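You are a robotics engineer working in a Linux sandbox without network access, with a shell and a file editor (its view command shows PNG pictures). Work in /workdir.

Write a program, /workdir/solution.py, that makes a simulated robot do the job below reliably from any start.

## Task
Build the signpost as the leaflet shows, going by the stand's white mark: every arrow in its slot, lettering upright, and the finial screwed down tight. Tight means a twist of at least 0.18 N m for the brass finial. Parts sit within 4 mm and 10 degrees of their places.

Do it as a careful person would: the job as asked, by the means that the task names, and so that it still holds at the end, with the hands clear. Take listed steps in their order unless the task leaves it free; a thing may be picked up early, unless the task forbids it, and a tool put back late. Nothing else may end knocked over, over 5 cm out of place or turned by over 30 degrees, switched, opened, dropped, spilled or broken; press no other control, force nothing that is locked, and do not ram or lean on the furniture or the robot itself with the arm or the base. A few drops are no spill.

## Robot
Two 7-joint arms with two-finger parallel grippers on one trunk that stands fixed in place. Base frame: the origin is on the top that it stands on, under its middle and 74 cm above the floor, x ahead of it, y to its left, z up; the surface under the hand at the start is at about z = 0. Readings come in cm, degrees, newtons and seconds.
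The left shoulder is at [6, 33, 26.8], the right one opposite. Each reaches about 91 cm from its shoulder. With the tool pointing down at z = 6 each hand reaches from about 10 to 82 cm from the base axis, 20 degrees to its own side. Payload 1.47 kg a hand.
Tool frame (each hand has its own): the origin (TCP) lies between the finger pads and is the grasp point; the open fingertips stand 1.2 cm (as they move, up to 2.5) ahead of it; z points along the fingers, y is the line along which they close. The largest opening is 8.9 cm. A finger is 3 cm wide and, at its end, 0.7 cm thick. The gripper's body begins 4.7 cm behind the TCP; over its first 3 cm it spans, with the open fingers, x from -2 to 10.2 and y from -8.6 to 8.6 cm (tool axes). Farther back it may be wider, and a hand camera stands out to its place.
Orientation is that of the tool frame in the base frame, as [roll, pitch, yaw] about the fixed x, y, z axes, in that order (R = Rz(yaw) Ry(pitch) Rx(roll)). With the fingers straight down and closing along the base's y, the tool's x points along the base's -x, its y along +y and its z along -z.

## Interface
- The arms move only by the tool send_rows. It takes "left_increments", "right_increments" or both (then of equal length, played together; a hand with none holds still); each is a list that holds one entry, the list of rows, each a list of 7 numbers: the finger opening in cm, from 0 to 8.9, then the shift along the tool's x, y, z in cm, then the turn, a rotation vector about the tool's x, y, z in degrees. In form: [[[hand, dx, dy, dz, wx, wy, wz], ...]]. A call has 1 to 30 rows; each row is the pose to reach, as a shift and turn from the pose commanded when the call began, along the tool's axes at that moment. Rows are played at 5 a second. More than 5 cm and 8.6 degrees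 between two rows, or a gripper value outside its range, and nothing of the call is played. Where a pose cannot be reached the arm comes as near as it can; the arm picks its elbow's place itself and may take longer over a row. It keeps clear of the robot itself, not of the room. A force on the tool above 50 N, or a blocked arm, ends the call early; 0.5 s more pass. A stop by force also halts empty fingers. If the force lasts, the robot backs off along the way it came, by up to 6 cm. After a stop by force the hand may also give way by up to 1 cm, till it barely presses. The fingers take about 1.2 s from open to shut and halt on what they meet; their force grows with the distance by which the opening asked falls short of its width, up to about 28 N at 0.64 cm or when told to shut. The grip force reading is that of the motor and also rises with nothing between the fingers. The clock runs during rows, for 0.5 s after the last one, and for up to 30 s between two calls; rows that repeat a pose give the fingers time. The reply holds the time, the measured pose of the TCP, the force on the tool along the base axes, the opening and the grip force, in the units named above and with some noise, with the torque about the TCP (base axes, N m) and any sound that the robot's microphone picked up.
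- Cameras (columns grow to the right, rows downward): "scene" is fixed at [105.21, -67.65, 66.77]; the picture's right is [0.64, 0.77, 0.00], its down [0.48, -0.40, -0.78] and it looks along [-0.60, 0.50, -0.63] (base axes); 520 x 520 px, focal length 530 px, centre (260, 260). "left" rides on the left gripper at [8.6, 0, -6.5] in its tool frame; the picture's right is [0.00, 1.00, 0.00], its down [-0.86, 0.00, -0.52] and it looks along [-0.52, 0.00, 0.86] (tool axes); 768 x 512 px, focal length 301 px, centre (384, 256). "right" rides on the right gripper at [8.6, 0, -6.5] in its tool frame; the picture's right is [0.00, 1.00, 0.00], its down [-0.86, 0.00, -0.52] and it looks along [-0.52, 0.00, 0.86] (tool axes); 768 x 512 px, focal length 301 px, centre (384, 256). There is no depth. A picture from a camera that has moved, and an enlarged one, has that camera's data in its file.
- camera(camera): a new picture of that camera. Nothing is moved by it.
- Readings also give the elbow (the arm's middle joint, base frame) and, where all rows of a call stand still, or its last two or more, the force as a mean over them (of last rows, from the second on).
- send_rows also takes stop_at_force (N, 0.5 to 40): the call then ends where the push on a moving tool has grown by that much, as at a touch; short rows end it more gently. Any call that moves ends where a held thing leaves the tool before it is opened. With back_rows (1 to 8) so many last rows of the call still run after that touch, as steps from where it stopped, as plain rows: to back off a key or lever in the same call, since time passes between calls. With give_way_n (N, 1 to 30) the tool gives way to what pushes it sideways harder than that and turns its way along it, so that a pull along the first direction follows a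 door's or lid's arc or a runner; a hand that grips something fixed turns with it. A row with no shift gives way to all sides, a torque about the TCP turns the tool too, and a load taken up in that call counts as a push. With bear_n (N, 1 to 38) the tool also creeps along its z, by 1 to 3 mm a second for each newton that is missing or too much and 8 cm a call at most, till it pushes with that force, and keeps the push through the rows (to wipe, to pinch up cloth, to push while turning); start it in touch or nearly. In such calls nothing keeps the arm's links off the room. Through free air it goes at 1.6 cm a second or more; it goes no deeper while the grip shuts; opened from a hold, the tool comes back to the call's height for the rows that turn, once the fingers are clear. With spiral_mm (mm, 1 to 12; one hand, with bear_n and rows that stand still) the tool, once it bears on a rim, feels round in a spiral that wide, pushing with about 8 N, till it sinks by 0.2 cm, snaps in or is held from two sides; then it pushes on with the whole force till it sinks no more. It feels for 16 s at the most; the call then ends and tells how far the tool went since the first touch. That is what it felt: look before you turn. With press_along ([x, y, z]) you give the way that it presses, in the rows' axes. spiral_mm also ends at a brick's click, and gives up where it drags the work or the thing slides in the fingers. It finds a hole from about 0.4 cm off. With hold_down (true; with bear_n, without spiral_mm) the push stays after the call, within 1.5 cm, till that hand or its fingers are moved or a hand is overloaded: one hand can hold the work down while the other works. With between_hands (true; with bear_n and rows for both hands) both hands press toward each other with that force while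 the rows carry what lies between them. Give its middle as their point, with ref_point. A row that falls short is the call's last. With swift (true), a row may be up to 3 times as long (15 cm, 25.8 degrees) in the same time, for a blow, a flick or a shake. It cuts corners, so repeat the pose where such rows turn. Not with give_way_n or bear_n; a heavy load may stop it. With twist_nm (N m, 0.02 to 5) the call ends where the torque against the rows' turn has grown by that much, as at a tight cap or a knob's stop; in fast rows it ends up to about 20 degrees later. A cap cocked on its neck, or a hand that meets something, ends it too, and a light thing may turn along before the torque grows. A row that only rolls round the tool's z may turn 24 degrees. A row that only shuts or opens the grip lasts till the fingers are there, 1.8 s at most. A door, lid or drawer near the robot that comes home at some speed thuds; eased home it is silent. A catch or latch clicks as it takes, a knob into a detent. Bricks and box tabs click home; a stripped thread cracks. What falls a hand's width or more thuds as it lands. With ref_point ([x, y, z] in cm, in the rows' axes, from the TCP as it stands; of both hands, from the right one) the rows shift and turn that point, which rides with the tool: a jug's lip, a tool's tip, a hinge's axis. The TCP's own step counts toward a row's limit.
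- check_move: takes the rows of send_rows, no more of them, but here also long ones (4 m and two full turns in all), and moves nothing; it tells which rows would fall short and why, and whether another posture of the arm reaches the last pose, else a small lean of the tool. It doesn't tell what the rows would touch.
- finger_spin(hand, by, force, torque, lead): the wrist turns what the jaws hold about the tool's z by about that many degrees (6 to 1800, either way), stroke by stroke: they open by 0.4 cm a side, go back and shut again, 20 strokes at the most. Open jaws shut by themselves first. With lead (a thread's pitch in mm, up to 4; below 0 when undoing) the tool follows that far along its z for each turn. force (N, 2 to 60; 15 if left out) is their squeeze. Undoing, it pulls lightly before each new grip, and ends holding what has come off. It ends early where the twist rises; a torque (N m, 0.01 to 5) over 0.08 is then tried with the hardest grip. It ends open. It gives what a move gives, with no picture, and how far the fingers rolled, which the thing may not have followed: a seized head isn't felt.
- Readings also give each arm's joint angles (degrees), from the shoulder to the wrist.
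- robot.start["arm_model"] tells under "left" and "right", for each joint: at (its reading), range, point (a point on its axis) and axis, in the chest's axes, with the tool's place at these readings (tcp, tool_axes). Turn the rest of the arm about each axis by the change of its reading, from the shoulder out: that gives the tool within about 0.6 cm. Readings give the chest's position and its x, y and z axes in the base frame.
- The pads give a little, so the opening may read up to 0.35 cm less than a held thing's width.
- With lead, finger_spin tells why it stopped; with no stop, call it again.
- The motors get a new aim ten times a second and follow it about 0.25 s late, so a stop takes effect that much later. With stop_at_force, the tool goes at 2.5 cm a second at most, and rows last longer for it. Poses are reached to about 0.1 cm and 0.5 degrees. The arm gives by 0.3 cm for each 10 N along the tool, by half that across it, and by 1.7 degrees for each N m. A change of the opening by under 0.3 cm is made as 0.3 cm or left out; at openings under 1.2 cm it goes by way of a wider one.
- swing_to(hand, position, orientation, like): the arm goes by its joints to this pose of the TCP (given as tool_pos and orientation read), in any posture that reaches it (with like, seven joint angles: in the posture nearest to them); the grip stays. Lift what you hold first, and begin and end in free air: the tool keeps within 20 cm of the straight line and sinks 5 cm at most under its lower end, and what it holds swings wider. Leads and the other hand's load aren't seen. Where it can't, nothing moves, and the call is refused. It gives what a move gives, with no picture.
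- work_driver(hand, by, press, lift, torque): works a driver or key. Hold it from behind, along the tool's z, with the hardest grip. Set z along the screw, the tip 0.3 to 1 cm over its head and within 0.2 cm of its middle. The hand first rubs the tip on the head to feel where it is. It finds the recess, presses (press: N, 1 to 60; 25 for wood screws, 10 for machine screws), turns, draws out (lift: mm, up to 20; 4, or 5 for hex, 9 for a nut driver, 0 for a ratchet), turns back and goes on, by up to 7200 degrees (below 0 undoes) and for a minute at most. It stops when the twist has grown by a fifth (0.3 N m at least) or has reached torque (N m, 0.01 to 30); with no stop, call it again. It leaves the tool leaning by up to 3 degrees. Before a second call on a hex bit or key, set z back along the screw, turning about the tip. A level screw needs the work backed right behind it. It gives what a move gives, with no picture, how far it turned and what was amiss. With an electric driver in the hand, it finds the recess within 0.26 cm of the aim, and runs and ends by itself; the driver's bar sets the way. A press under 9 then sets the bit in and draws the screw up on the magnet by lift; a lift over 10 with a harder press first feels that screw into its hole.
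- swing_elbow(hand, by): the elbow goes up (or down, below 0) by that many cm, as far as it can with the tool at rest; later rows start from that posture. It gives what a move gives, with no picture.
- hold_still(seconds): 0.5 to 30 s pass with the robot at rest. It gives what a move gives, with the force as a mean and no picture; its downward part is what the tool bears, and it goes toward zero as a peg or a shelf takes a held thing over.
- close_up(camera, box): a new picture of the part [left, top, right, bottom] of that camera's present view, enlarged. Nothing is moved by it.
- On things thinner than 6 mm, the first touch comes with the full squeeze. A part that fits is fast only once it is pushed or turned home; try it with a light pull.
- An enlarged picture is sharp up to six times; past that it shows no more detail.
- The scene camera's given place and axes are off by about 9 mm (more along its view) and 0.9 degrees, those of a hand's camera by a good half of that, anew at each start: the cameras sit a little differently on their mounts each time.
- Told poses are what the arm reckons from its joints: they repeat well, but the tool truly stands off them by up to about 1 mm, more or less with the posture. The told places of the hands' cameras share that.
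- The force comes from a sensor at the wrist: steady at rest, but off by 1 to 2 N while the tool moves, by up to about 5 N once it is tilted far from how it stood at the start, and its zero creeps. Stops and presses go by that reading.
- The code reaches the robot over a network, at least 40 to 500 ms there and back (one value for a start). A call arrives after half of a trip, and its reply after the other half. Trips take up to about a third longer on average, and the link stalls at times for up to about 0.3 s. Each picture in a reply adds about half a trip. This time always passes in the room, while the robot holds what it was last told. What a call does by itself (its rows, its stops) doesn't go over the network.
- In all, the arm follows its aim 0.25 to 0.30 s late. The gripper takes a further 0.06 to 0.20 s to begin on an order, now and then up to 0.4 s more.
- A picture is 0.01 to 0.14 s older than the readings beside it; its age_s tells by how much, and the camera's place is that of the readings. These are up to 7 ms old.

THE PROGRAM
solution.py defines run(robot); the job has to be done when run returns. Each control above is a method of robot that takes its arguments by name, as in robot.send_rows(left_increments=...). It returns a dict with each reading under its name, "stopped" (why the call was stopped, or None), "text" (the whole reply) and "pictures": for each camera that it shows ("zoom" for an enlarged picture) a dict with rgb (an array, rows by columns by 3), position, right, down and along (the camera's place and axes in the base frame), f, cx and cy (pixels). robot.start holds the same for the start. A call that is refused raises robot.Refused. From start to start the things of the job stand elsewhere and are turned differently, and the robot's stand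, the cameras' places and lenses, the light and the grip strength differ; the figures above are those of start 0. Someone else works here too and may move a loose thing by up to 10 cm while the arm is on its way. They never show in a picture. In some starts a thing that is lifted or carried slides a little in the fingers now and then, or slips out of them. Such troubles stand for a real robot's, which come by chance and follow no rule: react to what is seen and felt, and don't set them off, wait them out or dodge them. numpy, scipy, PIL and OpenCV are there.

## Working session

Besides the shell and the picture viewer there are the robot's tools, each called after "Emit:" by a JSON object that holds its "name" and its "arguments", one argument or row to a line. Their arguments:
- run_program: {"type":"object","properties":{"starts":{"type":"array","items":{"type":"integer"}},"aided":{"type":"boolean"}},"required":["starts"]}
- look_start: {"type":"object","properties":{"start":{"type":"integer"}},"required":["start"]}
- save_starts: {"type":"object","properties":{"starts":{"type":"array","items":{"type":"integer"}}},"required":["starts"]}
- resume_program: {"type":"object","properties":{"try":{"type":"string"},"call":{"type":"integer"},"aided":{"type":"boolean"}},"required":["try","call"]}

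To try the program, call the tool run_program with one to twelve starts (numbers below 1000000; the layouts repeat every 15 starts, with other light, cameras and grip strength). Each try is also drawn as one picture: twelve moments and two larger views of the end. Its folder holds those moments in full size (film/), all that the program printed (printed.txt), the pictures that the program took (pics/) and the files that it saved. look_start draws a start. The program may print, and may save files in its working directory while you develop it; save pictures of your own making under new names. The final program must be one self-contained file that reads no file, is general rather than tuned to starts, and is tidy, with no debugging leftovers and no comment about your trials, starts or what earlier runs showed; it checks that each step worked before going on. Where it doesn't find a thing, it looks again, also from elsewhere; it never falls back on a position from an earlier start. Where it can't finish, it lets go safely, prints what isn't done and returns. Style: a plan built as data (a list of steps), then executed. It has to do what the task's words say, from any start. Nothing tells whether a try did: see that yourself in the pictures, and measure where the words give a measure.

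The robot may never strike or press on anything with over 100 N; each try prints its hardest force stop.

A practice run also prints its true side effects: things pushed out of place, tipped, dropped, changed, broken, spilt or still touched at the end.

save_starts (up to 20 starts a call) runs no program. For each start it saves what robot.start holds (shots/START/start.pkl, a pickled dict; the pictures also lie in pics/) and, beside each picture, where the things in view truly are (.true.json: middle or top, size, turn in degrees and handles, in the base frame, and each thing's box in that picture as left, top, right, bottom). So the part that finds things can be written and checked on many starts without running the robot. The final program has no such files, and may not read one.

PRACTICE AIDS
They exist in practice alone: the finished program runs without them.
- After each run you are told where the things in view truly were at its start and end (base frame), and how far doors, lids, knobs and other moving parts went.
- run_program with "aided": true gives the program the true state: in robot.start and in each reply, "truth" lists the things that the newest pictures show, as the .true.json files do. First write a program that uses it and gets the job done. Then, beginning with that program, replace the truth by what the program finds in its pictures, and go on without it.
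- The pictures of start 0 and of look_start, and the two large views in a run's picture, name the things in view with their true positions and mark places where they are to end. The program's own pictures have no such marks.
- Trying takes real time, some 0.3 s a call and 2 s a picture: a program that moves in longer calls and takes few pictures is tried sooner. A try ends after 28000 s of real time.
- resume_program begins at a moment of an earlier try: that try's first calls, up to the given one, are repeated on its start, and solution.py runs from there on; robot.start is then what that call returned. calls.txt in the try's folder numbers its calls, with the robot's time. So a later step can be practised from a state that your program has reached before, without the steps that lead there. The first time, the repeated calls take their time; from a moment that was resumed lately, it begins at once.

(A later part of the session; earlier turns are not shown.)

```bash
cd /workdir && wc -l dev/src/*.py && cat dev/src/00_head.py dev/src/10_geometry.py dev/src/20_arm.py
```

```text
    11 dev/src/00_head.py
   134 dev/src/10_geometry.py
   303 dev/src/20_arm.py
   178 dev/src/30_shapes.py
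   178 dev/src/40_vision.py
   201 dev/src/45_search.py
    58 dev/src/48_lettering.py
   122 dev/src/50_scene.py
   286 dev/src/60_planner.py
    52 dev/src/65_plan.py
   165 dev/src/70_worker.py
   143 dev/src/80_handler.py
   262 dev/src/85_builder.py
     8 dev/src/90_run.py
  2101 total
"""Builds the garden signpost as its leaflet shows."""
import itertools
import time
from dataclasses import dataclass
from functools import lru_cache

import cv2
import numpy as np
from scipy.linalg import block_diag
from scipy.optimize import linear_sum_assignment
from scipy.spatial.transform import Rotation
# ---------------------------------------------------------------- geometry
# A pose is a 4 x 4 matrix.  Lengths are in cm, angles in degrees.

inv = np.linalg.inv
norm = np.linalg.norm
UP = np.array([0.0, 0.0, 1.0])


def shift(x=0.0, y=0.0, z=0.0):
    pose = np.eye(4)
    pose[:3, 3] = x, y, z
    return pose


def turn(x=0.0, y=0.0, z=0.0):
    """The pose that turns by a rotation vector."""
    pose = np.eye(4)
    pose[:3, :3] = cv2.Rodrigues(np.radians([x, y, z]).astype(float))[0]
    return pose


def from_step(step):
    return shift(*step[:3]) @ turn(*step[3:])


def to_step(pose):
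    return np.r_[pose[:3, 3], Rotation.from_matrix(pose[:3, :3]).as_rotvec(degrees=True)]


def apply(pose, points):
    return np.asarray(points) @ pose[:3, :3].T + pose[:3, 3]


def apart(a, b):
    """The distance and the angle between two poses."""
    step = to_step(inv(a) @ b)
    return norm(step[:3]), norm(step[3:])


def carry(pose):
    """The matrix that takes a small step from a pose's own axes to those that the pose is given in."""
    return np.transpose([to_step(pose @ from_step(1e-3 * axis) @ inv(pose)) for axis in np.eye(6)]) * 1e3


def unit(vector):
    return vector / norm(vector)


def level(angle):
    """The level direction with that heading."""
    return np.array([np.cos(np.radians(angle)), np.sin(np.radians(angle)), 0.0])


def heading(vector):
    return np.degrees(np.arctan2(vector[1], vector[0]))


def slant(pose):
    """How far a pose's z leans from the vertical."""
    return np.degrees(np.arccos(np.clip(pose[2, 2], -1, 1)))


def downward(yaw, lean=0.0):
    """The tool pointing down, its camera toward yaw, its body leaning to the camera's side."""
    return turn(z=yaw) @ turn(y=lean) @ turn(x=180)


def away(mask):
    """How many cells each cell of a map lies from the nearest one of the mask."""
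    return cv2.distanceTransform(np.uint8(~mask), cv2.DIST_L2, 5)


def box(xs, ys, zs):
    """A box as (pose of its middle, half sizes)."""
    span = np.array([xs, ys, zs], float)
    return shift(*span.mean(1)), np.abs(span[:, 1] - span[:, 0]) / 2


def moved(pose, boxes):
    return [(pose @ middle, half) for middle, half in boxes]


def corners(boxes):
    signs = np.array(list(itertools.product((-1, 1), repeat=3)))
    return np.concatenate([apply(middle, signs * half) for middle, half in boxes])


def skin(boxes, spacing):
    """Points spread over the faces of boxes."""
    points = []
    for middle, half in boxes:
        axes = [np.linspace(-1, 1, int(2 * h / spacing) + 2) for h in half]
        grid = np.stack(np.meshgrid(*axes), -1).reshape(-1, 3)
        points.append(apply(middle, grid[np.abs(grid).max(1) == 1] * half))
    return np.concatenate(points)


def distances(points, boxes):
    """How far each point lies outside the nearest box (below 0: inside it)."""
    least = np.full(len(points), 99.0)
    for middle, half in boxes:
        over = np.abs((points - middle[:3, 3]) @ middle[:3, :3]) - half
        outside = np.sqrt((np.maximum(over, 0) ** 2).sum(1))
        least = np.minimum(least, outside + np.minimum(over.max(1), 0))
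    return least


def crossing(points, rays, middle, half):
    """At which multiples of their rays lines from the points enter and leave a box."""
    start, rays = (points - middle[:3, 3]) @ middle[:3, :3], rays @ middle[:3, :3] + 1e-9
    near, far = (-half - start) / rays, (half - start) / rays
    enter, leave = np.minimum(near, far), np.maximum(near, far)
    return (np.maximum(np.maximum(enter[..., 0], enter[..., 1]), enter[..., 2]),
            np.minimum(np.minimum(leave[..., 0], leave[..., 1]), leave[..., 2]))


def hidden(points, eye, boxes, slack=0.06):
    """Which points a box hides from the eye."""
    result = np.zeros(len(points), bool)
    if not len(points) or not boxes:
        return result
    centre = points.mean(0)
    sight, middles = eye - centre, np.array([middle[:3, 3] for middle, _ in boxes]) - centre
    aside = norm(middles - np.clip(middles @ sight / (sight @ sight), 0, 1)[:, None] * sight, axis=1)
    near = aside < norm(points - centre, axis=1).max() + norm([half for _, half in boxes], axis=1)
    for middle, half in itertools.compress(boxes, near):
        enter, leave = crossing(points, eye - points, middle, half - slack)
        result |= (enter < leave) & (leave > 0) & (enter < 1)
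    return result


def upright(pose):
    """The turn that is nearest to a pose's and has its z along the vertical, up or down."""
    return turn(z=heading(pose[:3, 0])) @ turn(x=180 * (pose[2, 2] < 0))
# ---------------------------------------------------------------- the arms

WIDE = 8.9
SETTLE = 0.3                                # seconds for the arm to come to rest before a picture
CAMERA_AT = np.array([8.6, 0.0, -6.5])
SIGHT_LEAN = 14.0                           # from the tool's z to the middle of what the fingers leave in view
BEHIND = np.array([-0.707, -0.707, 0.0])    # the way from the robot to the wall at its back
ELBOW_ROOM = 30.0                           # how far that way an elbow may go


class Trouble(Exception):
    """A step went wrong; it may be tried again."""


class Astray(Trouble):
    """A thing is not where it was last seen."""


class Unreachable(Trouble):
    """An arm can't go the way that was planned."""


class Stuck(Trouble):
    """A part needs a new grasp to get into its place."""


@lru_cache(maxsize=None)
def hand_boxes(opening):
    """The gripper's shape in the tool's frame; the first ten boxes are the fingers, their ends first."""
    tip, gap = finger_tip(opening), opening / 2
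    knuckle = 5.4 + 0.34 * opening
    ends, links = [], []
    for side in (-1, 1):
        ends += [box((-1.55, 1.55), (side * gap, side * (gap + 0.7)), (tip - 4.0, tip)),
                 box((-0.9, 0.9), (side * gap, side * (gap + 1.4)), (tip - 4.0, tip - 0.85))]
        links += [box((-1.6, 1.6), (side * gap, side * (gap + 1.9)), (tip - 5.4, tip - 3.6)),
                  box((-1.6, 1.6), (side * min(gap, 3.0), side * (gap + 3.6)), (-5.5, tip - 5.2)),
                  box((-0.9, 0.9), (side * 4.0, side * knuckle), (-8.0, tip - 6.0))]
    body = [box((-2.5, 2.5), (-5.0, 5.0), (-8.0, -4.7)),
            box((-3.7, 3.7), (-5.0, 5.0), (-15.0, -8.0)),
            box((-4.2, 4.2), (-5.2, 5.2), (-24.0, -15.0)),
            box((-5.6, -3.0), (-1.7, 1.7), (-11.9, -8.2)),
            box((3.0, 8.0), (-1.0, 1.0), (-12.5, -8.5)),
            box((7.2, 10.8), (-2.2, 2.2), (-9.8, -6.6))]
    return ends + links + body


def finger_tip(opening):
    """How far the fingertips stand ahead of the TCP."""
    return float(np.interp(opening, [0, 1.2, 3, 5, 7, 8.9], [2.45, 2.47, 2.42, 2.2, 1.8, 1.2]))


@lru_cache(maxsize=None)
def hand_points(opening):
    boxes = hand_boxes(opening)
    return np.r_[skin(boxes[:4], 0.35), skin(boxes[4:], 0.85)]


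def facing(eye, target, yaw):
    """The tool's pose in which its camera looks from the eye at the target and stands out toward yaw."""
    along = unit(target - eye)
    right = unit(np.cross(along, level(yaw)))
    pose = shift(*eye)
    pose[:3, :3] = np.c_[np.cross(right, along), right, along]
    return pose @ turn(y=SIGHT_LEAN) @ shift(*-CAMERA_AT)


class Arm:
    """One arm: its readings, its kinematics and its moves."""

    def __init__(self, robot, name, readings):
        self.robot, self.name, self.readings = robot, name, readings
        model = readings["arm_model"][name]
        chest = shift(*readings["chest position"])
        chest[:3, :3] = np.transpose(readings["chest axes"])
        self.zero = np.array(model["at"])
        self.limits = np.array(model["range"])
        self.pivots = apply(chest, model["point"])
        self.axes = np.array(model["axis"]) @ chest[:3, :3].T
        self.axes /= norm(self.axes, axis=1, keepdims=True)
        tool = shift(*model["tcp"])
        tool[:3, :3] = np.transpose(model["tool_axes"])
        self.tool = chest @ tool
        self.pose = self.aim = self.told_pose() # where the tool is, and where it was last sent
        self.grip = WIDE
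        self.mount = None                       # how the camera sits off its told place, once that is measured
        self.route = None                       # the way by which the hand last went down
        self.load = None                        # the thing in the fingers,
        self.hold, self.span = None, 0.0        # its pose in the tool's frame, and its width between them
        self.taken = None                       # that pose, and its covariance, when the thing was taken
        self.lens = View(readings["pictures"][name])
        self.lens.told, self.lens.arm = inv(self.pose) @ self.lens.told, self
        self.neighbour = []                     # the room that the other arm takes while it is parked

    def reading(self, name):
        return np.array(self.readings[f"{self.name}_{name}"], float)

    def told_pose(self):
        pose = shift(*self.reading("tool_pos"))
        pose[:3, :3] = Rotation.from_euler("xyz", self.reading("orientation"), degrees=True).as_matrix()
        return pose

    @property
    def joints(self):
        return self.reading("joint angles")

    @property
    def opening(self):
        return float(self.reading("opening"))

    def forward(self, joints):
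        """The tool's pose, and a point and the direction of each joint's axis."""
        link, pivots, axes = np.eye(4), [], []
        for pivot, axis, angle in zip(self.pivots, self.axes, np.radians(joints - self.zero)):
            pivots.append(link[:3, :3] @ pivot + link[:3, 3])
            axes.append(link[:3, :3] @ axis)
            step = np.eye(4)
            step[:3, :3] = cv2.Rodrigues(axis * angle)[0]
            step[:3, 3] = pivot - step[:3, :3] @ pivot
            link = link @ step
        return link @ self.tool, np.array(pivots), np.array(axes)

    def solve(self, pose, joints):
        """Joint angles near these that reach the pose with the elbow up and off the wall."""
        low, high = self.limits[:, 0] + 9.0, self.limits[:, 1] - 9.0
        low[:6], high[:5] = (-105, -75, -80, 27, -115, 14), (105, 100, 80, 165, 115)
        joints = np.clip(joints, low, high)
        for count in range(40):
            tool, pivots, axes = self.forward(joints)
            twist = cv2.Rodrigues(pose[:3, :3] @ tool[:3, :3].T)[0].ravel()
            miss = np.r_[pose[:3, 3] - tool[:3, 3], 20 * twist]
            slopes = np.radians(np.r_[np.cross(axes, tool[:3, 3] - pivots).T, 20 * axes.T])
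            back = pivots[3] @ BEHIND - ELBOW_ROOM
            backing = np.radians(np.cross(axes, pivots[3] - pivots) @ BEHIND) * (np.arange(7) < 3)
            beyond = joints - np.clip(joints, low, high)
            rows = np.r_[slopes, [backing * 0.2 * (back > 0)], np.diag(0.3 * (beyond != 0)),
                         [np.eye(7)[2] * 0.003], np.eye(7) * 0.012]
            wants = np.r_[miss, -0.2 * max(back, 0), -0.3 * beyond, -0.003 * joints[2], np.zeros(7)]
            step = np.linalg.solve(rows.T @ rows, rows.T @ wants)
            joints = joints + step * min(1.0, 25 / (np.abs(step).max() + 1e-9))
            if np.abs(step).max() < 0.1 or (count > 15 and norm(miss) > 3):
                break
        return joints if norm(miss) < 0.15 and back < 1.0 and np.abs(beyond).max() < 1.5 else None

    def postures(self, pose):
        """Yields the usual postures that reach a pose, the least twisted wrist first."""
        way = pose[:3, 3] - 20 * pose[:3, 2] - self.pivots[0]
        seed = np.array([heading(way) * self.axes[0, 2], 0.0, 0.0, 100.0, 0.0, 80.0, 0.0])
        tool, _, axes = self.forward(seed)
        roll = (heading(pose[:3, 1]) - heading(tool[:3, 1])) * np.sign(axes[6, 2])
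        roll = (roll + 180) % 360 - 180
        for seed[6] in [roll] + [roll - 360 * np.sign(roll)] * int(abs(roll) > 110):
            joints = self.solve(pose, seed)
            if joints is not None:
                yield joints

    def links(self, joints):
        """The ends of the arm's links from the shoulder to the wrist."""
        pivots = self.forward(joints)[1]
        return [(pivots[a], pivots[b]) for a, b in ((1, 3), (3, 5), (5, 6))]

    def bulk(self, joints):
        """The room that the arm takes, as boxes."""
        boxes = moved(self.forward(joints)[0], hand_boxes(WIDE))
        for start, end in [(self.pivots[0] * [1, 1, 0], self.pivots[0]), *self.links(joints)]:
            pose = shift(*start) @ turn(z=heading(end - start)) @ turn(y=np.degrees(np.arccos(unit(end - start)[2])))
            boxes += moved(pose, [box((-5.5, 5.5), (-5.5, 5.5), (-3, norm(end - start) + 4))])
        return boxes

    def leeway(self, joints, room):
        """By how much the arm's links keep off the boxes and the other arm, and its hand off the robot."""
        bones = np.concatenate([np.linspace(*ends, 7) for ends in self.links(joints)])
        hand = apply(self.forward(joints)[0], corners(hand_boxes(3.0)[10:]))
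        return min(distances(bones, room).min() - 7.5, distances(bones, self.neighbour).min() - 9.5,
                   distances(hand, self.neighbour + TRUNK).min() - 2.5)

    def follow(self, poses, joints, room):
        """The posture at the last of the poses, if the arm can go through them clear of the boxes; else None."""
        for pose in poses:
            joints = self.solve(pose, joints)
            if joints is None or self.leeway(joints, room) < 0:
                return None
        return joints

    def strain(self, tools):
        """What it costs that the arm is folded or stretched at each of many poses; endless if out of reach."""
        wrist = apply(inv(self.tool), self.pivots[5])
        length = norm(self.pivots[3] - self.pivots[1]) + norm(self.pivots[5] - self.pivots[3]) + norm(wrist[:2])
        stretch = norm(tools[..., :3, 3] + wrist[2] * tools[..., :3, 2] - self.pivots[1], axis=-1) / length
        return np.where(stretch < 1, ((stretch - 0.66) / 0.3) ** 2, np.inf)

    @property
    def reluctance(self):
        """What it costs to use this arm."""
        return 1.5 * (self.name == "left") + 2.0 * (self.mount is None)

    @property
    def load_pose(self):
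        return self.pose @ self.hold

    @property
    def grips_load(self):
        return abs(self.opening - self.span) < 0.35

    def outline(self):
        """The corners of the hand and its load, in the tool's frame."""
        load = moved(self.hold, self.load.shape.bulk) if self.load else []
        return corners(hand_boxes(round(self.opening, 1)) + load)

    def note(self, reply):
        self.readings.update({key: value for key, value in reply.items() if key != "pictures"})
        self.pose = self.told_pose()
        return reply

    def rows_to(self, poses, stride=3.5):
        """Rows that lead through the poses in straight lines, each with the pose that it reaches."""
        path, last = [], self.aim
        for pose in poses:
            step = to_step(inv(last) @ pose)
            count = int(max(1, np.ceil(norm(step[:3]) / stride), np.ceil(norm(step[3:]) / 7)))
            path += [last @ from_step(step * k / count) for k in range(1, count + 1)]
            last = pose
        return path

    def rows(self, path):
        rows = [[float(self.grip), *map(float, to_step(inv(self.aim) @ pose))] for pose in path]
        return {f"{self.name}_increments": [rows]}

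    def move(self, *poses, stride=3.5, **options):
        """Goes through the poses; returns why it was stopped, or None."""
        path = self.rows_to(poses, stride)
        for first in range(0, len(path), 30):
            piece, before = path[first:first + 30], self.aim
            reply = self.note(self.robot.send_rows(**self.rows(piece), **options))
            self.aim = piece[-1]
            distance, angle = apart(self.aim, self.pose)
            if reply["stopped"]:
                self.aim = self.pose
                return reply["stopped"]
            if "out of reach" in reply["text"] and (distance > 0.5 or angle > 3):
                self.aim = self.pose
                return "out of reach"
            if apart(before, self.aim)[0] > 2.0 and (distance > 0.1 or angle > 0.4):
                self.aim = self.aim @ from_step(0.7 * to_step(inv(self.aim) @ self.pose))
        return None

    def go(self, *poses, **options):
        """A move through free air."""
        stopped = self.move(*poses, **options)
        if stopped:
            raise Trouble(f"the {self.name} arm was stopped: {stopped}")

    def swing(self, pose, joints, splits=2):
        """Goes to a pose by the joints, in parts if need be; tells whether the robot found a way."""
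        angles = Rotation.from_matrix(pose[:3, :3]).as_euler("xyz", degrees=True)
        try:
            reply = self.note(self.robot.swing_to(hand=self.name, position=pose[:3, 3].tolist(),
                                                  orientation=angles.tolist(), like=joints.tolist()))
        except self.robot.Refused:
            half = (self.joints + joints) / 2
            return (splits > 0 and self.swing(self.forward(half)[0], half, splits - 1)
                    and self.swing(pose, joints, splits - 1))
        self.aim = self.pose if reply["stopped"] else pose
        if reply["stopped"]:
            raise Trouble(f"the {self.name} arm was stopped: {reply['stopped']}")
        return True

    def swing_by(self, vias, pose, joints):
        return all(self.swing(self.forward(via)[0], via) for via in vias) and self.swing(pose, joints)

    def picture(self, target, width):
        """A view that spans the width about a point."""
        time.sleep(SETTLE)
        pixel, depth = self.lens.project(apply(inv(self.pose), target))
        size = np.clip(width * self.lens.f / depth, 128, self.lens.size[0]) * np.array([1, 2 / 3])
        corner = np.clip(pixel - size / 2, 0, self.lens.size - size)
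        reply = self.robot.close_up(camera=self.name, box=np.r_[corner, corner + size].round().tolist())
        view = View(reply["pictures"]["zoom"], self)
        self.pose = view.told @ inv(self.lens.told)
        view.blinds = moved(self.pose, hand_boxes(round(self.opening, 1))[:10])
        view.load = moved(self.pose @ self.hold, self.load.shape.bulk) if self.load else []
        return view

        self.grip = min(max(opening, 0.0), WIDE)
        self.note(self.robot.send_rows(**self.rows([self.aim] * 3)))

    def can_go(self, *poses):
        reply = self.robot.check_move(**self.rows(self.rows_to(poses)))
        return f"{self.name} hand would fall short" not in reply["text"]

    def spin(self, angle, torque):
        """Screws what is between the fingers; returns why that was stopped, or None."""
        reply = self.note(self.robot.finger_spin(hand=self.name, by=angle, force=20, torque=torque,
                                                 lead=10 * PITCH * np.sign(angle)))
        self.aim, self.grip = self.pose, self.opening
        return reply["stopped"]

    def feel_down(self, force, radius):
        """Bears down, and feels round in a spiral where the load meets a rim."""
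        self.note(self.robot.send_rows(**self.rows([self.aim] * 2), bear_n=force, spiral_mm=radius,
                                       press_along=(-self.aim[2, :3]).tolist()))
        self.aim = self.pose
```

```bash
cd /workdir; cat dev/spy.py dev/t_build.py dev/ed.py dev/build.sh dev/lg.sh dev/ctx.sh
```

```text
import pickle
np.set_printoptions(suppress=True,linewidth=200,precision=2)
LOG=open('log.txt','w')
def log(*a): print(*a,file=LOG,flush=True)
class Spy:
    def __init__(s,robot): s.r=robot; s.start=robot.start; s.Refused=robot.Refused; s.n=0; s.truth=[]
    def init(s,robot,start): s.__init__(robot); s.start=start; return s
    def __getattr__(s,name):
        def call(**k):
            s.n+=1; h=k.get('hand') or k.get('camera') or ('left' if 'left_increments' in k else 'right')
            d={a:(np.round(b,1).tolist() if isinstance(b,(list,float)) else b) for a,b in k.items() if 'increments' not in a and a not in('hand','camera','box')}
            if name=='send_rows': R=k[h+'_increments'][0]; d['rows']=len(R); d['last']=np.round(R[-1],2).tolist()
            try: r=getattr(s.r,name)(**k)
            except s.Refused as e: log(s.n,name,h,d,'REFUSED',e); raise
            if 'truth' in r and r.get('pictures'): s.truth.append(r['truth'])
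            if name=='close_up': log(s.n,'pic',h,r.get(h+'_tool_pos'),r.get(h+'_orientation'))
            else: log(s.n,name,h,d,'->',r.get(h+'_tool_pos'),r.get(h+'_orientation'),'F',r.get(h+'_ft_force'),'T',r.get(h+'_wrist_torque'),'o',r.get(h+'_opening'),r.get(h+'_grasp_force'),r['stopped'] or '',*[l for l in r['text'].split('\n') if l and not l.split(':')[0] in r])
            return r
        return call
import traceback,os
def dump(w,name,robot):
    pickle.dump(dict(things=[vars(t) for t in w.scene.things],mounts=[a.mount for a in w.arms],n=robot.n,grips=[a.grip for a in w.arms]),open(name+'.pkl','wb'))
    log('#### saved',name,'after call',robot.n)
def restore(w,path):
    d=pickle.load(open(path,'rb')); w.scene.things=[Thing(**t) for t in d['things']]; w.right.robot.n=d['n']
    for a,m in zip(w.arms,d['mounts']): a.mount=m
    for a,m in zip(w.arms,d.get('grips',())): a.grip=m
def run(robot):
    robot=Spy(robot); first=0; res=open('/workdir/dev/resume.txt').read().split(); trouble=None
    if 'arm_model' not in robot.start or robot.start['clock']>1:
        R=dict(pickle.load(open(f"/workdir/shots/{int(res[0].split('start')[1])%15}/start.pkl",'rb'))); w=Builder(Spy.__new__(Spy).init(robot,R)); w.right.readings.update({k:v for k,v in robot.start.items() if k not in('pictures','arm_model')})
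        for a in w.arms: a.aim=a.pose=a.told_pose(); a.robot=robot
        first=int(res[1]); restore(w,f'/workdir/runs/{res[0]}/s{first}.pkl')
    else: w=Builder(robot); trouble=Astray('start')
    sv=w.survey
    def survey(): sv(); dump(w,f'v{robot.n}',robot); log('SURVEY lacks',{k:w.scene.lacking(k) for k in COUNTS if w.scene.lacking(k)},'mirages',[(m.kind,m.at) for m in w.scene.mirages])
    w.survey=survey
    try:
        for k,step in list(enumerate(make_plan()))[first:]:
            if not w.achieve(step,trouble): print('NOT DONE',step); break
            dump(w,f's{k+1}',robot); trouble=None
        w.finish()
    except Exception: log(traceback.format_exc()); print(traceback.format_exc()[-400:])
import glob
def F(n): return glob.glob(f'/workdir/dev/src/{n}_*.py')[0]
def sub(n,a,b,new):
    p=F(n); s=open(p).read(); i=s.index(a); j=s.index(b,i+1) if b else len(s); open(p,'w').write(s[:i]+new+s[j:])
def rep(n,a,b):
    p=F(n); s=open(p).read(); assert a in s,a; open(p,'w').write(s.replace(a,b))
#!/bin/bash
# build.sh [test file that overrides run]
cd /workdir
: > solution.py
first=1
for f in dev/src/*.py "$@"; do
  [ $first = 1 ] || printf '\n\n' >> solution.py
  first=0; cat $f >> solution.py
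done
python3 -m py_compile solution.py && wc -l solution.py
#!/bin/bash
# lg.sh run [n]: builder's log lines, then the last n call lines (short)
grep -v '^[0-9]' /workdir/runs/$1/log.txt | grep -v '^  ' | sed 's/  */ /g; s/\[ /[/g; s/ \]/]/g; s/-0\. /0 /g; s/0\. /0 /g' | cut -c1-170 | tail -n ${3:-200}
[ -n "$2" ] && grep '^[0-9]' /workdir/runs/$1/log.txt | tail -n $2 | sed "s/'position': //; s/'orientation': //; s/'like': //; s/'last': //; s/'stop_at_force'/saf/; s/'rows': /r/; s/, /,/g" | cut -c1-330
exit 0
#!/bin/bash
# ctx.sh run pattern before [nth] [after]
grep -v ' pic \|check_move' /workdir/runs/$1/log.txt | sed "s/'position': //; s/'orientation': //; s/'like': \[[^]]*\]//; s/'last': //; s/'stop_at_force'/saf/; s/'rows': /r/; s/, /,/g; s/ T \[[^]]*\]//; s/send_rows right//; s/ (right hand): the force on the tool changed.*//; s/ loose.*//; s/-0\.0\([],]\)/0\1/g; s/0\.0\([],]\)/0\1/g; s/  */ /g" | awk -v p="$2" -v b=$3 -v k=${4:-1} -v a=${5:-0} '{L[NR]=$0} $0~p{c++; if(c==k) n=NR} END{for(i=n-b;i<=n+a;i++) print L[i]}' | cut -c1-220
```

```bash
cd /workdir && cat dev/src/30_shapes.py dev/src/40_vision.py
```

```text
# ---------------------------------------------------------------- the shapes of the things

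FOOT_TOP, POST_TOP, STUD_TOP, POST_HALF = 3.4, 20.8, 23.1, 0.687
COLLAR_HEIGHT, BLOCK_HEIGHT, BOARD_TOP = 4.0, 3.4, 1.7
SLOT_FLOOR = -1.1           # from a block's middle
ARROW_OUT = 6.3             # from the post's axis to a seated arrow's middle
BALL_AT, BALL_RADIUS = 0.37, 1.32
PITCH = 0.1                 # of the stud's thread


def loop(points):
    return list(zip(points, points[1:] + points[:1]))


def prism(outline, low, high):
    """The edges of an upright prism."""
    rims = [loop([(x, y, z) for x, y in outline]) for z in (low, high)]
    return rims[0] + rims[1] + [((x, y, low), (x, y, high)) for x, y in outline]


def square(half):
    return [(half, half), (-half, half), (-half, -half), (half, -half)]


def disc(radius, low, high):
    """Boxes that together cover a disc."""
    slab = [box((-radius, radius), (-0.27 * radius, 0.27 * radius), (low, high))]
    return [moved(turn(z=angle), slab)[0] for angle in range(0, 180, 30)]


class Shape:
    """What a kind of thing looks like: straight edges, a turned profile, and the room that it takes."""

    def __init__(self, edges=(), solids=(), profile=None, rings=(), ball=None, bulk=None, spacing=0.3):
        self.solids, self.rings, self.ball, self.spacing = list(solids), rings, ball, spacing
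        self.profile = None if profile is None else np.array(profile, float)
        self.bulk = bulk or self.solids
        self.hull = corners(self.bulk)
        if profile is not None:
            self.hull = np.concatenate([self.circle(z * UP, UP, radius)[0] for radius, z in profile])
        points, tangents = [np.zeros((0, 3))], [np.zeros((0, 3))]
        for a, b in np.array(edges, float):
            count = int(np.clip(norm(b - a) / spacing, 1, 40) + 0.5)
            points.append(a + (np.arange(count)[:, None] + 1) / (count + 1) * (b - a))
            tangents.append(np.tile((b - a) / norm(b - a), (count, 1)))
        for radius, z in rings:
            ring = self.circle(np.array([0, 0, z]), UP, radius)
            points.append(ring[0])
            tangents.append(ring[1])
        self.points, self.tangents = np.concatenate(points), np.concatenate(tangents)

    def circle(self, centre, axis, radius):
        count = int(np.clip(6.3 * radius / self.spacing, 12, 60))
        angles = np.arange(count)[:, None] * 2 * np.pi / count
        u = np.cross(axis, [0.8, 0.6, 0.01])
        u /= norm(u)
        spokes = np.cos(angles) * u + np.sin(angles) * np.cross(axis, u)
        return centre + radius * spokes, np.cross(axis, spokes)

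    def contours(self, eye):
        """The outlines of round faces as the eye sees them."""
        for (radius, low), (upper_radius, high) in zip(self.rings, self.rings[1:]):
            if radius == upper_radius and norm(eye[:2]) > radius:
                heights = np.linspace(low, high, int((high - low) / self.spacing) + 3)[1:-1, None]
                for side in (-1, 1):
                    angle = np.arctan2(eye[1], eye[0]) + side * np.arccos(radius / norm(eye[:2]))
                    yield radius * np.array([np.cos(angle), np.sin(angle), 0]) + heights * UP, 0 * heights + UP
        if self.ball:
            centre, radius = self.ball[0] * UP, self.ball[1]
            way, sine = (eye - centre) / norm(eye - centre), radius / norm(eye - centre)
            yield self.circle(centre + way * radius * sine, way, radius * np.sqrt(1 - sine ** 2))

    def outline(self, eye):
        """Points and directions of the edges that the eye sees, all in the shape's frame."""
        pieces = [(self.points, self.tangents), *self.contours(eye)]
        points, tangents = (np.concatenate(column) for column in zip(*pieces))
        covered = hidden(points, eye, self.solids, 0.015)
        if self.profile is not None:
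            rays = (eye - points) / norm(eye - points, axis=1, keepdims=True)
            walk = points + np.geomspace(0.1, 6, 14)[:, None, None] * rays
            radius = np.interp(walk[..., 2], self.profile[:, 1], self.profile[:, 0], left=0, right=0)
            covered |= (norm(walk[..., :2], axis=2) < radius - 0.015).any(0)
        return points[~covered], tangents[~covered]


def arrow_shape(head=-4.255, shoulder=-3.785, point=3.42, neck=0.302):
    end, tip, side, top = -4.75, 4.75, 0.6, 1.3
    half = [(point, side), (shoulder, side), (shoulder, neck), (head, neck), (head, side), (end, side)]
    outline = half + [(x, -y) for x, y in half[::-1]]
    edges = prism(outline, -top, top)
    edges = [edge for edge in edges if not (edge[0][0] == edge[1][0] == point and edge[0][2] != edge[1][2])]
    edges += [((point, y, z), (tip, y, 0)) for y in (-side, side) for z in (-top, top)]
    edges += [((tip, -side, 0), (tip, side, 0))]
    solids = [box((end, head), (-side, side), (-top, top)), box((head, shoulder), (-neck, neck), (-top, top)),
              box((shoulder, point), (-side, side), (-top, top)),
              (shift(point) @ turn(y=45), np.array([0.85, side, 0.85]))]
    return Shape(edges, solids)


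def block_shape(hole=0.734, lip=2.085, back=1.515, neck=0.337, wide=0.635, floor=SLOT_FLOOR):
    half, top = 2.5, BLOCK_HEIGHT / 2
    slot = [(half, -neck), (lip, -neck), (lip, -wide), (back, -wide), (back, wide), (lip, wide), (lip, neck),
            (half, neck)]
    rim = [(half, -half)] + slot + [(half, half)]
    side = [((*a, top), (*b, top)) for a, b in zip(rim, rim[1:])]
    side += [((half, y, floor), (half, y, top)) for y in (-neck, neck)]
    side += [((half, -neck, floor), (half, neck, floor)), ((half, -half, -top), (half, half, -top)),
             ((half, half, -top), (half, half, top)), ((hole, -hole, top), (hole, hole, top)),
             ((hole, -hole, -top), (hole, hole, -top))]
    walls = [box((hole, back), (-half, half), (-top, top)), box((wide, half), (wide, half), (-top, top)),
             box((lip, half), (neck, half), (-top, top)), box((lip, half), (-half, -neck), (-top, top)),
             box((hole, half), (-half, half), (-top, floor))]
    walls[0] = box((hole, back), (-back, back), (-top, top))
    quarters = [turn(z=angle) for angle in (0, 90, 180, 270)]
    return Shape([apply(quarter, edge) for quarter in quarters for edge in side],
                 [wall for quarter in quarters for wall in moved(quarter, walls)],
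                 bulk=[box((-half, half), (-half, half), (-top, top))])


def collar_shape(half=1.49, hole=0.76):
    top = COLLAR_HEIGHT / 2
    edges = prism(square(half), -top, top) + prism(square(hole), -top, top)[:8]
    wall = [box((hole, half), (-half, half), (-top, top))]
    return Shape(edges, [moved(turn(z=angle), wall)[0] for angle in (0, 90, 180, 270)],
                 bulk=[box((-1.5, 1.5), (-1.5, 1.5), (-top, top))])


def roof_shape(radius=2.9, rim=0.2, hole=0.35):
    return Shape(profile=[(radius, -0.7), (radius, rim), (hole, 0.7)],
                 rings=[(hole, -0.7), (radius, -0.7), (radius, rim), (hole, 0.7)], bulk=disc(radius, -0.7, 0.5))


def finial_shape(radius=1.1, neck=-0.65, ball_at=BALL_AT, ball=BALL_RADIUS):
    heights = np.linspace(neck + 0.01, ball_at + ball, 24)
    profile = [(radius, -1.65), (radius, neck)]
    profile += [(np.sqrt(max(ball ** 2 - (z - ball_at) ** 2, 0)), z) for z in heights]
    return Shape(profile=profile, rings=[(0.3, -1.65), (radius, -1.65), (radius, neck)], ball=(ball_at, ball),
                 bulk=disc(radius, -1.65, 1.5)[::2] + disc(ball, -0.3, 1.0)[1::2], spacing=0.2)


def stand_shape(plate=7.47, plate_top=1.03, wood=6.78, rim=2.79):
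    mark = [(x, y, FOOT_TOP + 0.04) for x, y in ((5.87, 0), (2.585, 2.365), (2.585, -2.365))]
    post = box((-POST_HALF, POST_HALF), (-POST_HALF, POST_HALF), (FOOT_TOP, POST_TOP))
    profile = [(plate, 0), (plate, plate_top), (wood, plate_top + 0.001), (wood, rim), (6.0, FOOT_TOP),
               (0.3, FOOT_TOP + 0.001), (0.3, STUD_TOP - 0.14)]
    rings = [(plate, 0), (plate, plate_top), (wood, plate_top), (wood, rim), (0.3, POST_TOP), (0.3, STUD_TOP - 0.14)]
    return Shape(loop(mark) + prism(square(POST_HALF), FOOT_TOP, POST_TOP), [post], profile, rings,
                 bulk=[post, box((-0.3, 0.3), (-0.3, 0.3), (POST_TOP, STUD_TOP))] + disc(plate, 0, FOOT_TOP))


def tip_shape(length=5.0):
    """The upper end of the stand's post, in the stand's frame."""
    low = POST_TOP - length
    edges = [edge for edge in prism(square(POST_HALF), low, POST_TOP) if max(edge[0][2], edge[1][2]) > low]
    return Shape(edges, [box((-POST_HALF, POST_HALF), (-POST_HALF, POST_HALF), (low, POST_TOP))],
                 [(0.3, POST_TOP), (0.3, STUD_TOP - 0.14)], [(0.3, POST_TOP), (0.3, STUD_TOP - 0.14)], spacing=0.1)


def board_shape(length=13.49, width=10.98):
    rim = [(length, width), (-length, width), (-length, -width), (length, -width)]
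    return Shape(prism(rim, 0, BOARD_TOP), [box((-length, length), (-width, width), (0, BOARD_TOP))], spacing=0.8)


def leaflet_shape(half=21.0, length=29.9, margin=20.1, low=0.75, high=26.15):
    """A sheet that leans back on a prop, its printed side toward its x."""
    sheet = shift(9.65, 0, 0.7) @ turn(y=-30)
    lines = loop([(0, half, 0), (0, half, length), (0, -half, length), (0, -half, 0)])
    lines += [((0, y, low), (0, y, high)) for y in np.linspace(-margin, margin, 5)]
    lines += [((0, -margin, z), (0, margin, z)) for z in np.linspace(low, high, 3)]
    solids = moved(sheet, [box((-1.5, -0.1), (-half, half), (-0.7, length))])
    return Shape([apply(sheet, line) for line in lines], solids,
                 bulk=solids + [box((-9.7, -3), (-half, half), (0, 21))], spacing=1.2)


TRUNK = [box((-2.4, 2.4), (-2.4, 2.4), (0, 120)), box((-12, 6.3), (-3.3, 3.3), (0, 11)), *disc(5.5, 0, 6)]
SHAPES = {"arrow": arrow_shape(), "block": block_shape(), "collar": collar_shape(), "roof": roof_shape(),
          "finial": finial_shape(), "stand": stand_shape(), "tip": tip_shape(), "board": board_shape(),
          "leaflet": leaflet_shape()}
# ---------------------------------------------------------------- fitting shapes to pictures

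FREE = (3.0, 3.0, 3.0, 40.0, 40.0, 40.0)    # how far a fit may stray: along x, y, z and about them
WOBBLE = 0.0012                             # by what angle (radians) a camera may look off its told way
SWELL = 0.008                               # by what share a thing may look larger or smaller than its shape


class View:
    """A picture, the pose of its camera, and the boxes that are in its way: the fingers and their load."""

    def __init__(self, picture, arm=None):
        self.rgb, self.arm, self.blinds, self.load = picture["rgb"], arm, [], []
        self.told = shift(*picture["position"])
        axes = np.transpose([picture["right"], picture["down"], picture["along"]])
        self.told[:3, :3] = Rotation.from_matrix(axes).as_matrix()
        self.f, self.centre = picture["f"], np.array([picture["cx"], picture["cy"]]) - 0.5
        self.size = np.array(self.rgb.shape[1::-1])
        self.images, self.edges = {}, (0, None)

    @property
    def pose(self):
        return self.told if self.arm is None or self.arm.mount is None else self.told @ self.arm.mount

    def project(self, points):
        """The pixels and the depths of points."""
        pose = self.pose
        local = (points - pose[:3, 3]) @ pose[:3, :3]
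        depth = np.maximum(local[..., 2], 0.1)
        return self.centre + self.f * local[..., :2] / depth[..., None], depth

    def inside(self, pixels, margin=4):
        return ((pixels > margin) & (pixels < self.size - 1 - margin)).all(-1)

    def footprint(self):
        """The picture's corners on the table."""
        pixels = np.array([[0, 0], [1, 0], [1, 1], [0, 1]]) * self.size
        rays = np.c_[(pixels - self.centre) / self.f, np.ones(4)] @ self.pose[:3, :3].T
        rays /= norm(rays, axis=1, keepdims=True)
        return self.pose[:3, 3] + rays * self.pose[2, 3] / np.maximum(-rays[:, 2:], 0.6)

    def sees(self, points, others=()):
        shown = self.inside(self.project(points)[0])
        for boxes, slack in ((self.blinds + self.load, -0.03), (others, 0.12)):
            shown[shown] = ~hidden(points[shown], self.pose[:3, 3], boxes, slack)
        return shown

    def image(self, blur):
        """The picture, smoothed, on a scale on which dark and light edges count alike."""
        level = int(np.clip(np.round(np.log2(blur)), 0, 3))
        if level not in self.images:
            self.images[level] = cv2.GaussianBlur(np.sqrt(self.rgb.astype(np.float32) + 6), (0, 0), 0.8 * 2 ** level)
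        return self.images[level], 2 ** level

    def outline(self, shape, pose, others=()):
        """A shape's edge points in sight, with their pixels, their normals there and the cm per pixel."""
        if not self.inside(self.project(apply(pose, shape.hull))[0], -60).any():
            return np.zeros((0, 3)), np.zeros((0, 2)), np.zeros((0, 2)), np.zeros(0)
        points, tangents = shape.outline(apply(inv(pose), self.pose[:3, 3]))
        points, tangents = apply(pose, points), tangents @ pose[:3, :3].T
        pixels, depth = self.project(points)
        ways = (self.project(points + 0.01 * tangents)[0] - pixels) * 100 * depth[:, None] / self.f
        lengths = norm(ways, axis=1)
        keep = self.sees(points, others) & (lengths > 0.2)
        normals = ways[keep][:, ::-1] * [1, -1] / lengths[keep, None]
        return points[keep], pixels[keep], normals, depth[keep] / self.f


def sample(image, pixels):
    pixels = pixels.astype(np.float32)
    return cv2.remap(image, pixels[..., 0], pixels[..., 1], cv2.INTER_LINEAR, borderMode=cv2.BORDER_REPLICATE)


def find_edges(view, shape, pose, reach, others, nudge):
    """Looks across each edge of the shape for one in the picture; the nudge shifts (cm) and swells the shape in it.

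    Returns for each point how its place across the edge changes with a step of the pose and of the nudge,
    how far off the picture's edge lies (cm), how clear that edge is (0 to 1), and the cm per pixel.
    """
    points, pixels, normals, scale = view.outline(shape, pose, others)
    if len(points) < 8:
        return np.zeros((0, 9)), np.zeros(0), np.zeros(0), np.zeros(0)
    spokes = pixels - pixels.mean(0)
    pixels = pixels + nudge[:2] / scale[:, None] + nudge[2] * spokes
    stride = np.maximum(reach / scale / 8, 0.4)
    image, blur = view.image(np.median(stride))
    taps = np.arange(-10, 11)
    across = pixels[:, None] + (stride[:, None] * taps)[..., None] * normals[:, None]
    along = (normals[:, ::-1] * [1, -1] * np.clip(0.07 / scale, 1, 5)[:, None])[:, None]
    strip = sum(sample(image, across + k * along) for k in (-1, 0, 1)) / 3
    slope = norm(strip[:, 2:] - strip[:, :-2], axis=2) / (2 * stride[:, None]) * blur
    before, middle, after = slope[:, :-2], slope[:, 1:-1], slope[:, 2:]
    clear = middle ** 2 / (middle ** 2 + 0.2 ** 2) * ((middle >= before) & (middle > after))
    best = np.argmax(clear * middle ** 0.3 * np.exp(-(taps[2:-2] / 8) ** 2), axis=1)
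    before, middle, after, clear = (values[np.arange(len(best)), best] for values in (before, middle, after, clear))
    offset = best - 8 + np.clip(0.5 * (after - before) / np.maximum(2 * middle - before - after, 1e-6), -0.5, 0.5)
    inward = -((pixels - view.centre) * normals).sum(1) / view.f
    pull = np.c_[normals, inward] @ view.pose[:3, :3].T @ pose[:3, :3]
    turning = np.radians(np.cross(apply(inv(pose), points), pull))
    return np.c_[pull, turning, normals, (spokes * normals).sum(1) * scale], offset * stride * scale, clear, scale


@dataclass
class Fit:
    pose: np.ndarray
    score: float            # the share of the shape's edges that the pictures bear out
    count: int              # how many edge points were in sight
    doubt: np.ndarray       # the pose's covariance, in its own axes


def fit(shape, pose, views, others=(), slack=FREE, reaches=(0.3, 0.2, 0.12, 0.08)):
    """Moves a shape till its edges lie on those of the pictures; slack (deviations or a covariance) holds it back."""
    expected, doubt = pose, np.diag(np.square(slack)) if np.ndim(slack) == 1 else slack
    wobbles = [[WOBBLE * norm(view.pose[:3, 3] - pose[:3, 3])] * 2 + [SWELL] for view in views]
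    tie, nudges = inv(block_diag(doubt, np.diag(np.square(wobbles).ravel()))), np.zeros((len(views), 3))
    for reach in (*reaches, reaches[-1]):
        found = [find_edges(view, shape, pose, reach, others, nudge) for view, nudge in zip(views, nudges)]
        slopes, offsets, clear, scale = (np.concatenate(column) for column in zip(*found))
        if len(offsets) < 8:
            return Fit(pose, 0.0, 0, doubt)
        slopes = np.c_[slopes[:, :6], block_diag(*(columns[0][:, 6:] for columns in found))]
        spread = np.hypot(0.015, 0.6 * scale)
        trust = clear / spread ** 2 * min(1.0, 40 * len(views) / len(offsets))
        astray, step = np.r_[to_step(inv(expected) @ pose), nudges.ravel()], np.zeros(len(tie))
        for width in np.array([1.0, 0.6, 0.4, 0.3]) * reach:
            misses = offsets - slopes @ step
            weights = trust / (1 + (misses / np.maximum(width, spread)) ** 2) ** 2
            weight = slopes.T * weights @ slopes + tie
            step = np.linalg.solve(weight, slopes.T * weights @ offsets - tie @ astray)
        pose, nudges = pose @ from_step(step[:6]), nudges + step[6:].reshape(-1, 3)
    score = np.mean(clear * np.exp(-0.5 * ((offsets - slopes @ step) / (1.4 * spread)) ** 2))
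    return Fit(pose, float(score), len(offsets), inv(weight)[:6, :6])


def edge_maps(view, reach):
    """For eight directions, how strong (in %) an edge of that direction lies within reach pixels of each pixel."""
    radius = int(np.clip(np.round(reach), 1, 12))
    if view.edges[0] != radius:
        image, blur = view.image(radius / 4)
        dx, dy = (cv2.Sobel(image, cv2.CV_32F, *order, scale=blur / 8) for order in ((1, 0), (0, 1)))
        xx, xy, yy = (np.einsum("ijk,ijk->ij", *pair) for pair in ((dx, dx), (dx, dy), (dy, dy)))
        strength, double = 100 * np.hypot(2 * xy, xx - yy) / (xx + yy + 0.25 ** 2), np.arctan2(2 * xy, xx - yy)
        window = cv2.getStructuringElement(cv2.MORPH_ELLIPSE, (radius | 1, radius | 1))
        maps = (np.uint8(strength * cv2.pow(np.maximum(np.cos(double - k * np.pi / 4), 0), 3)) for k in range(8))
        maps = np.int8([cv2.GaussianBlur(cv2.dilate(layer, window), (0, 0), radius / 2) for layer in maps])
        view.edges = radius, maps - np.int8(0.6 * maps.mean(0))
    return view.edges[1]


def sweep(shape, pose, views, offsets, reach, others=(), most=70):
    """How well the shape's edges meet those of the pictures when it is shifted by each of the offsets."""
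    total, count = np.zeros(len(offsets)), np.zeros(len(offsets))
    for view in views:
        points, pixels, normals, scale = view.outline(shape, pose, others)
        if len(points) < 12:
            continue
        maps = edge_maps(view, reach * view.f / view.project(pose[:3, 3])[1])
        pick = np.linspace(0, len(points) - 1, min(most, len(points))).astype(int)
        ways = np.round(np.arctan2(normals[pick, 1], normals[pick, 0]) * 8 / np.pi).astype(int) % 8
        spots = view.project(points[pick] + offsets[:, None])[0]
        shown = view.inside(spots, 0)
        spots = np.where(shown[..., None], spots + 0.5, 0).astype(int)
        total += (maps[ways, spots[..., 1], spots[..., 0]] * shown).sum(1)
        count += shown.sum(1)
    return total / (count + 15)


def grid(radius, spacing):
    """Level offsets that fill a circle."""
    line = np.arange(-int(radius / spacing), int(radius / spacing) + 1) * spacing
    offsets = np.stack(np.meshgrid(line, line, [0.0]), -1).reshape(-1, 3)
    return offsets[norm(offsets, axis=1) <= radius]


def align(shape, pose, views, radius, others=(), **options):
    """A fit from a pose that may be off by the radius."""
    offsets = grid(radius, max(0.1, radius / 12))
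    best = offsets[np.argmax(sweep(shape, pose, views, offsets, max(0.12, radius / 12), others))]
    return fit(shape, shift(*best) @ pose, views, others, **options)
```

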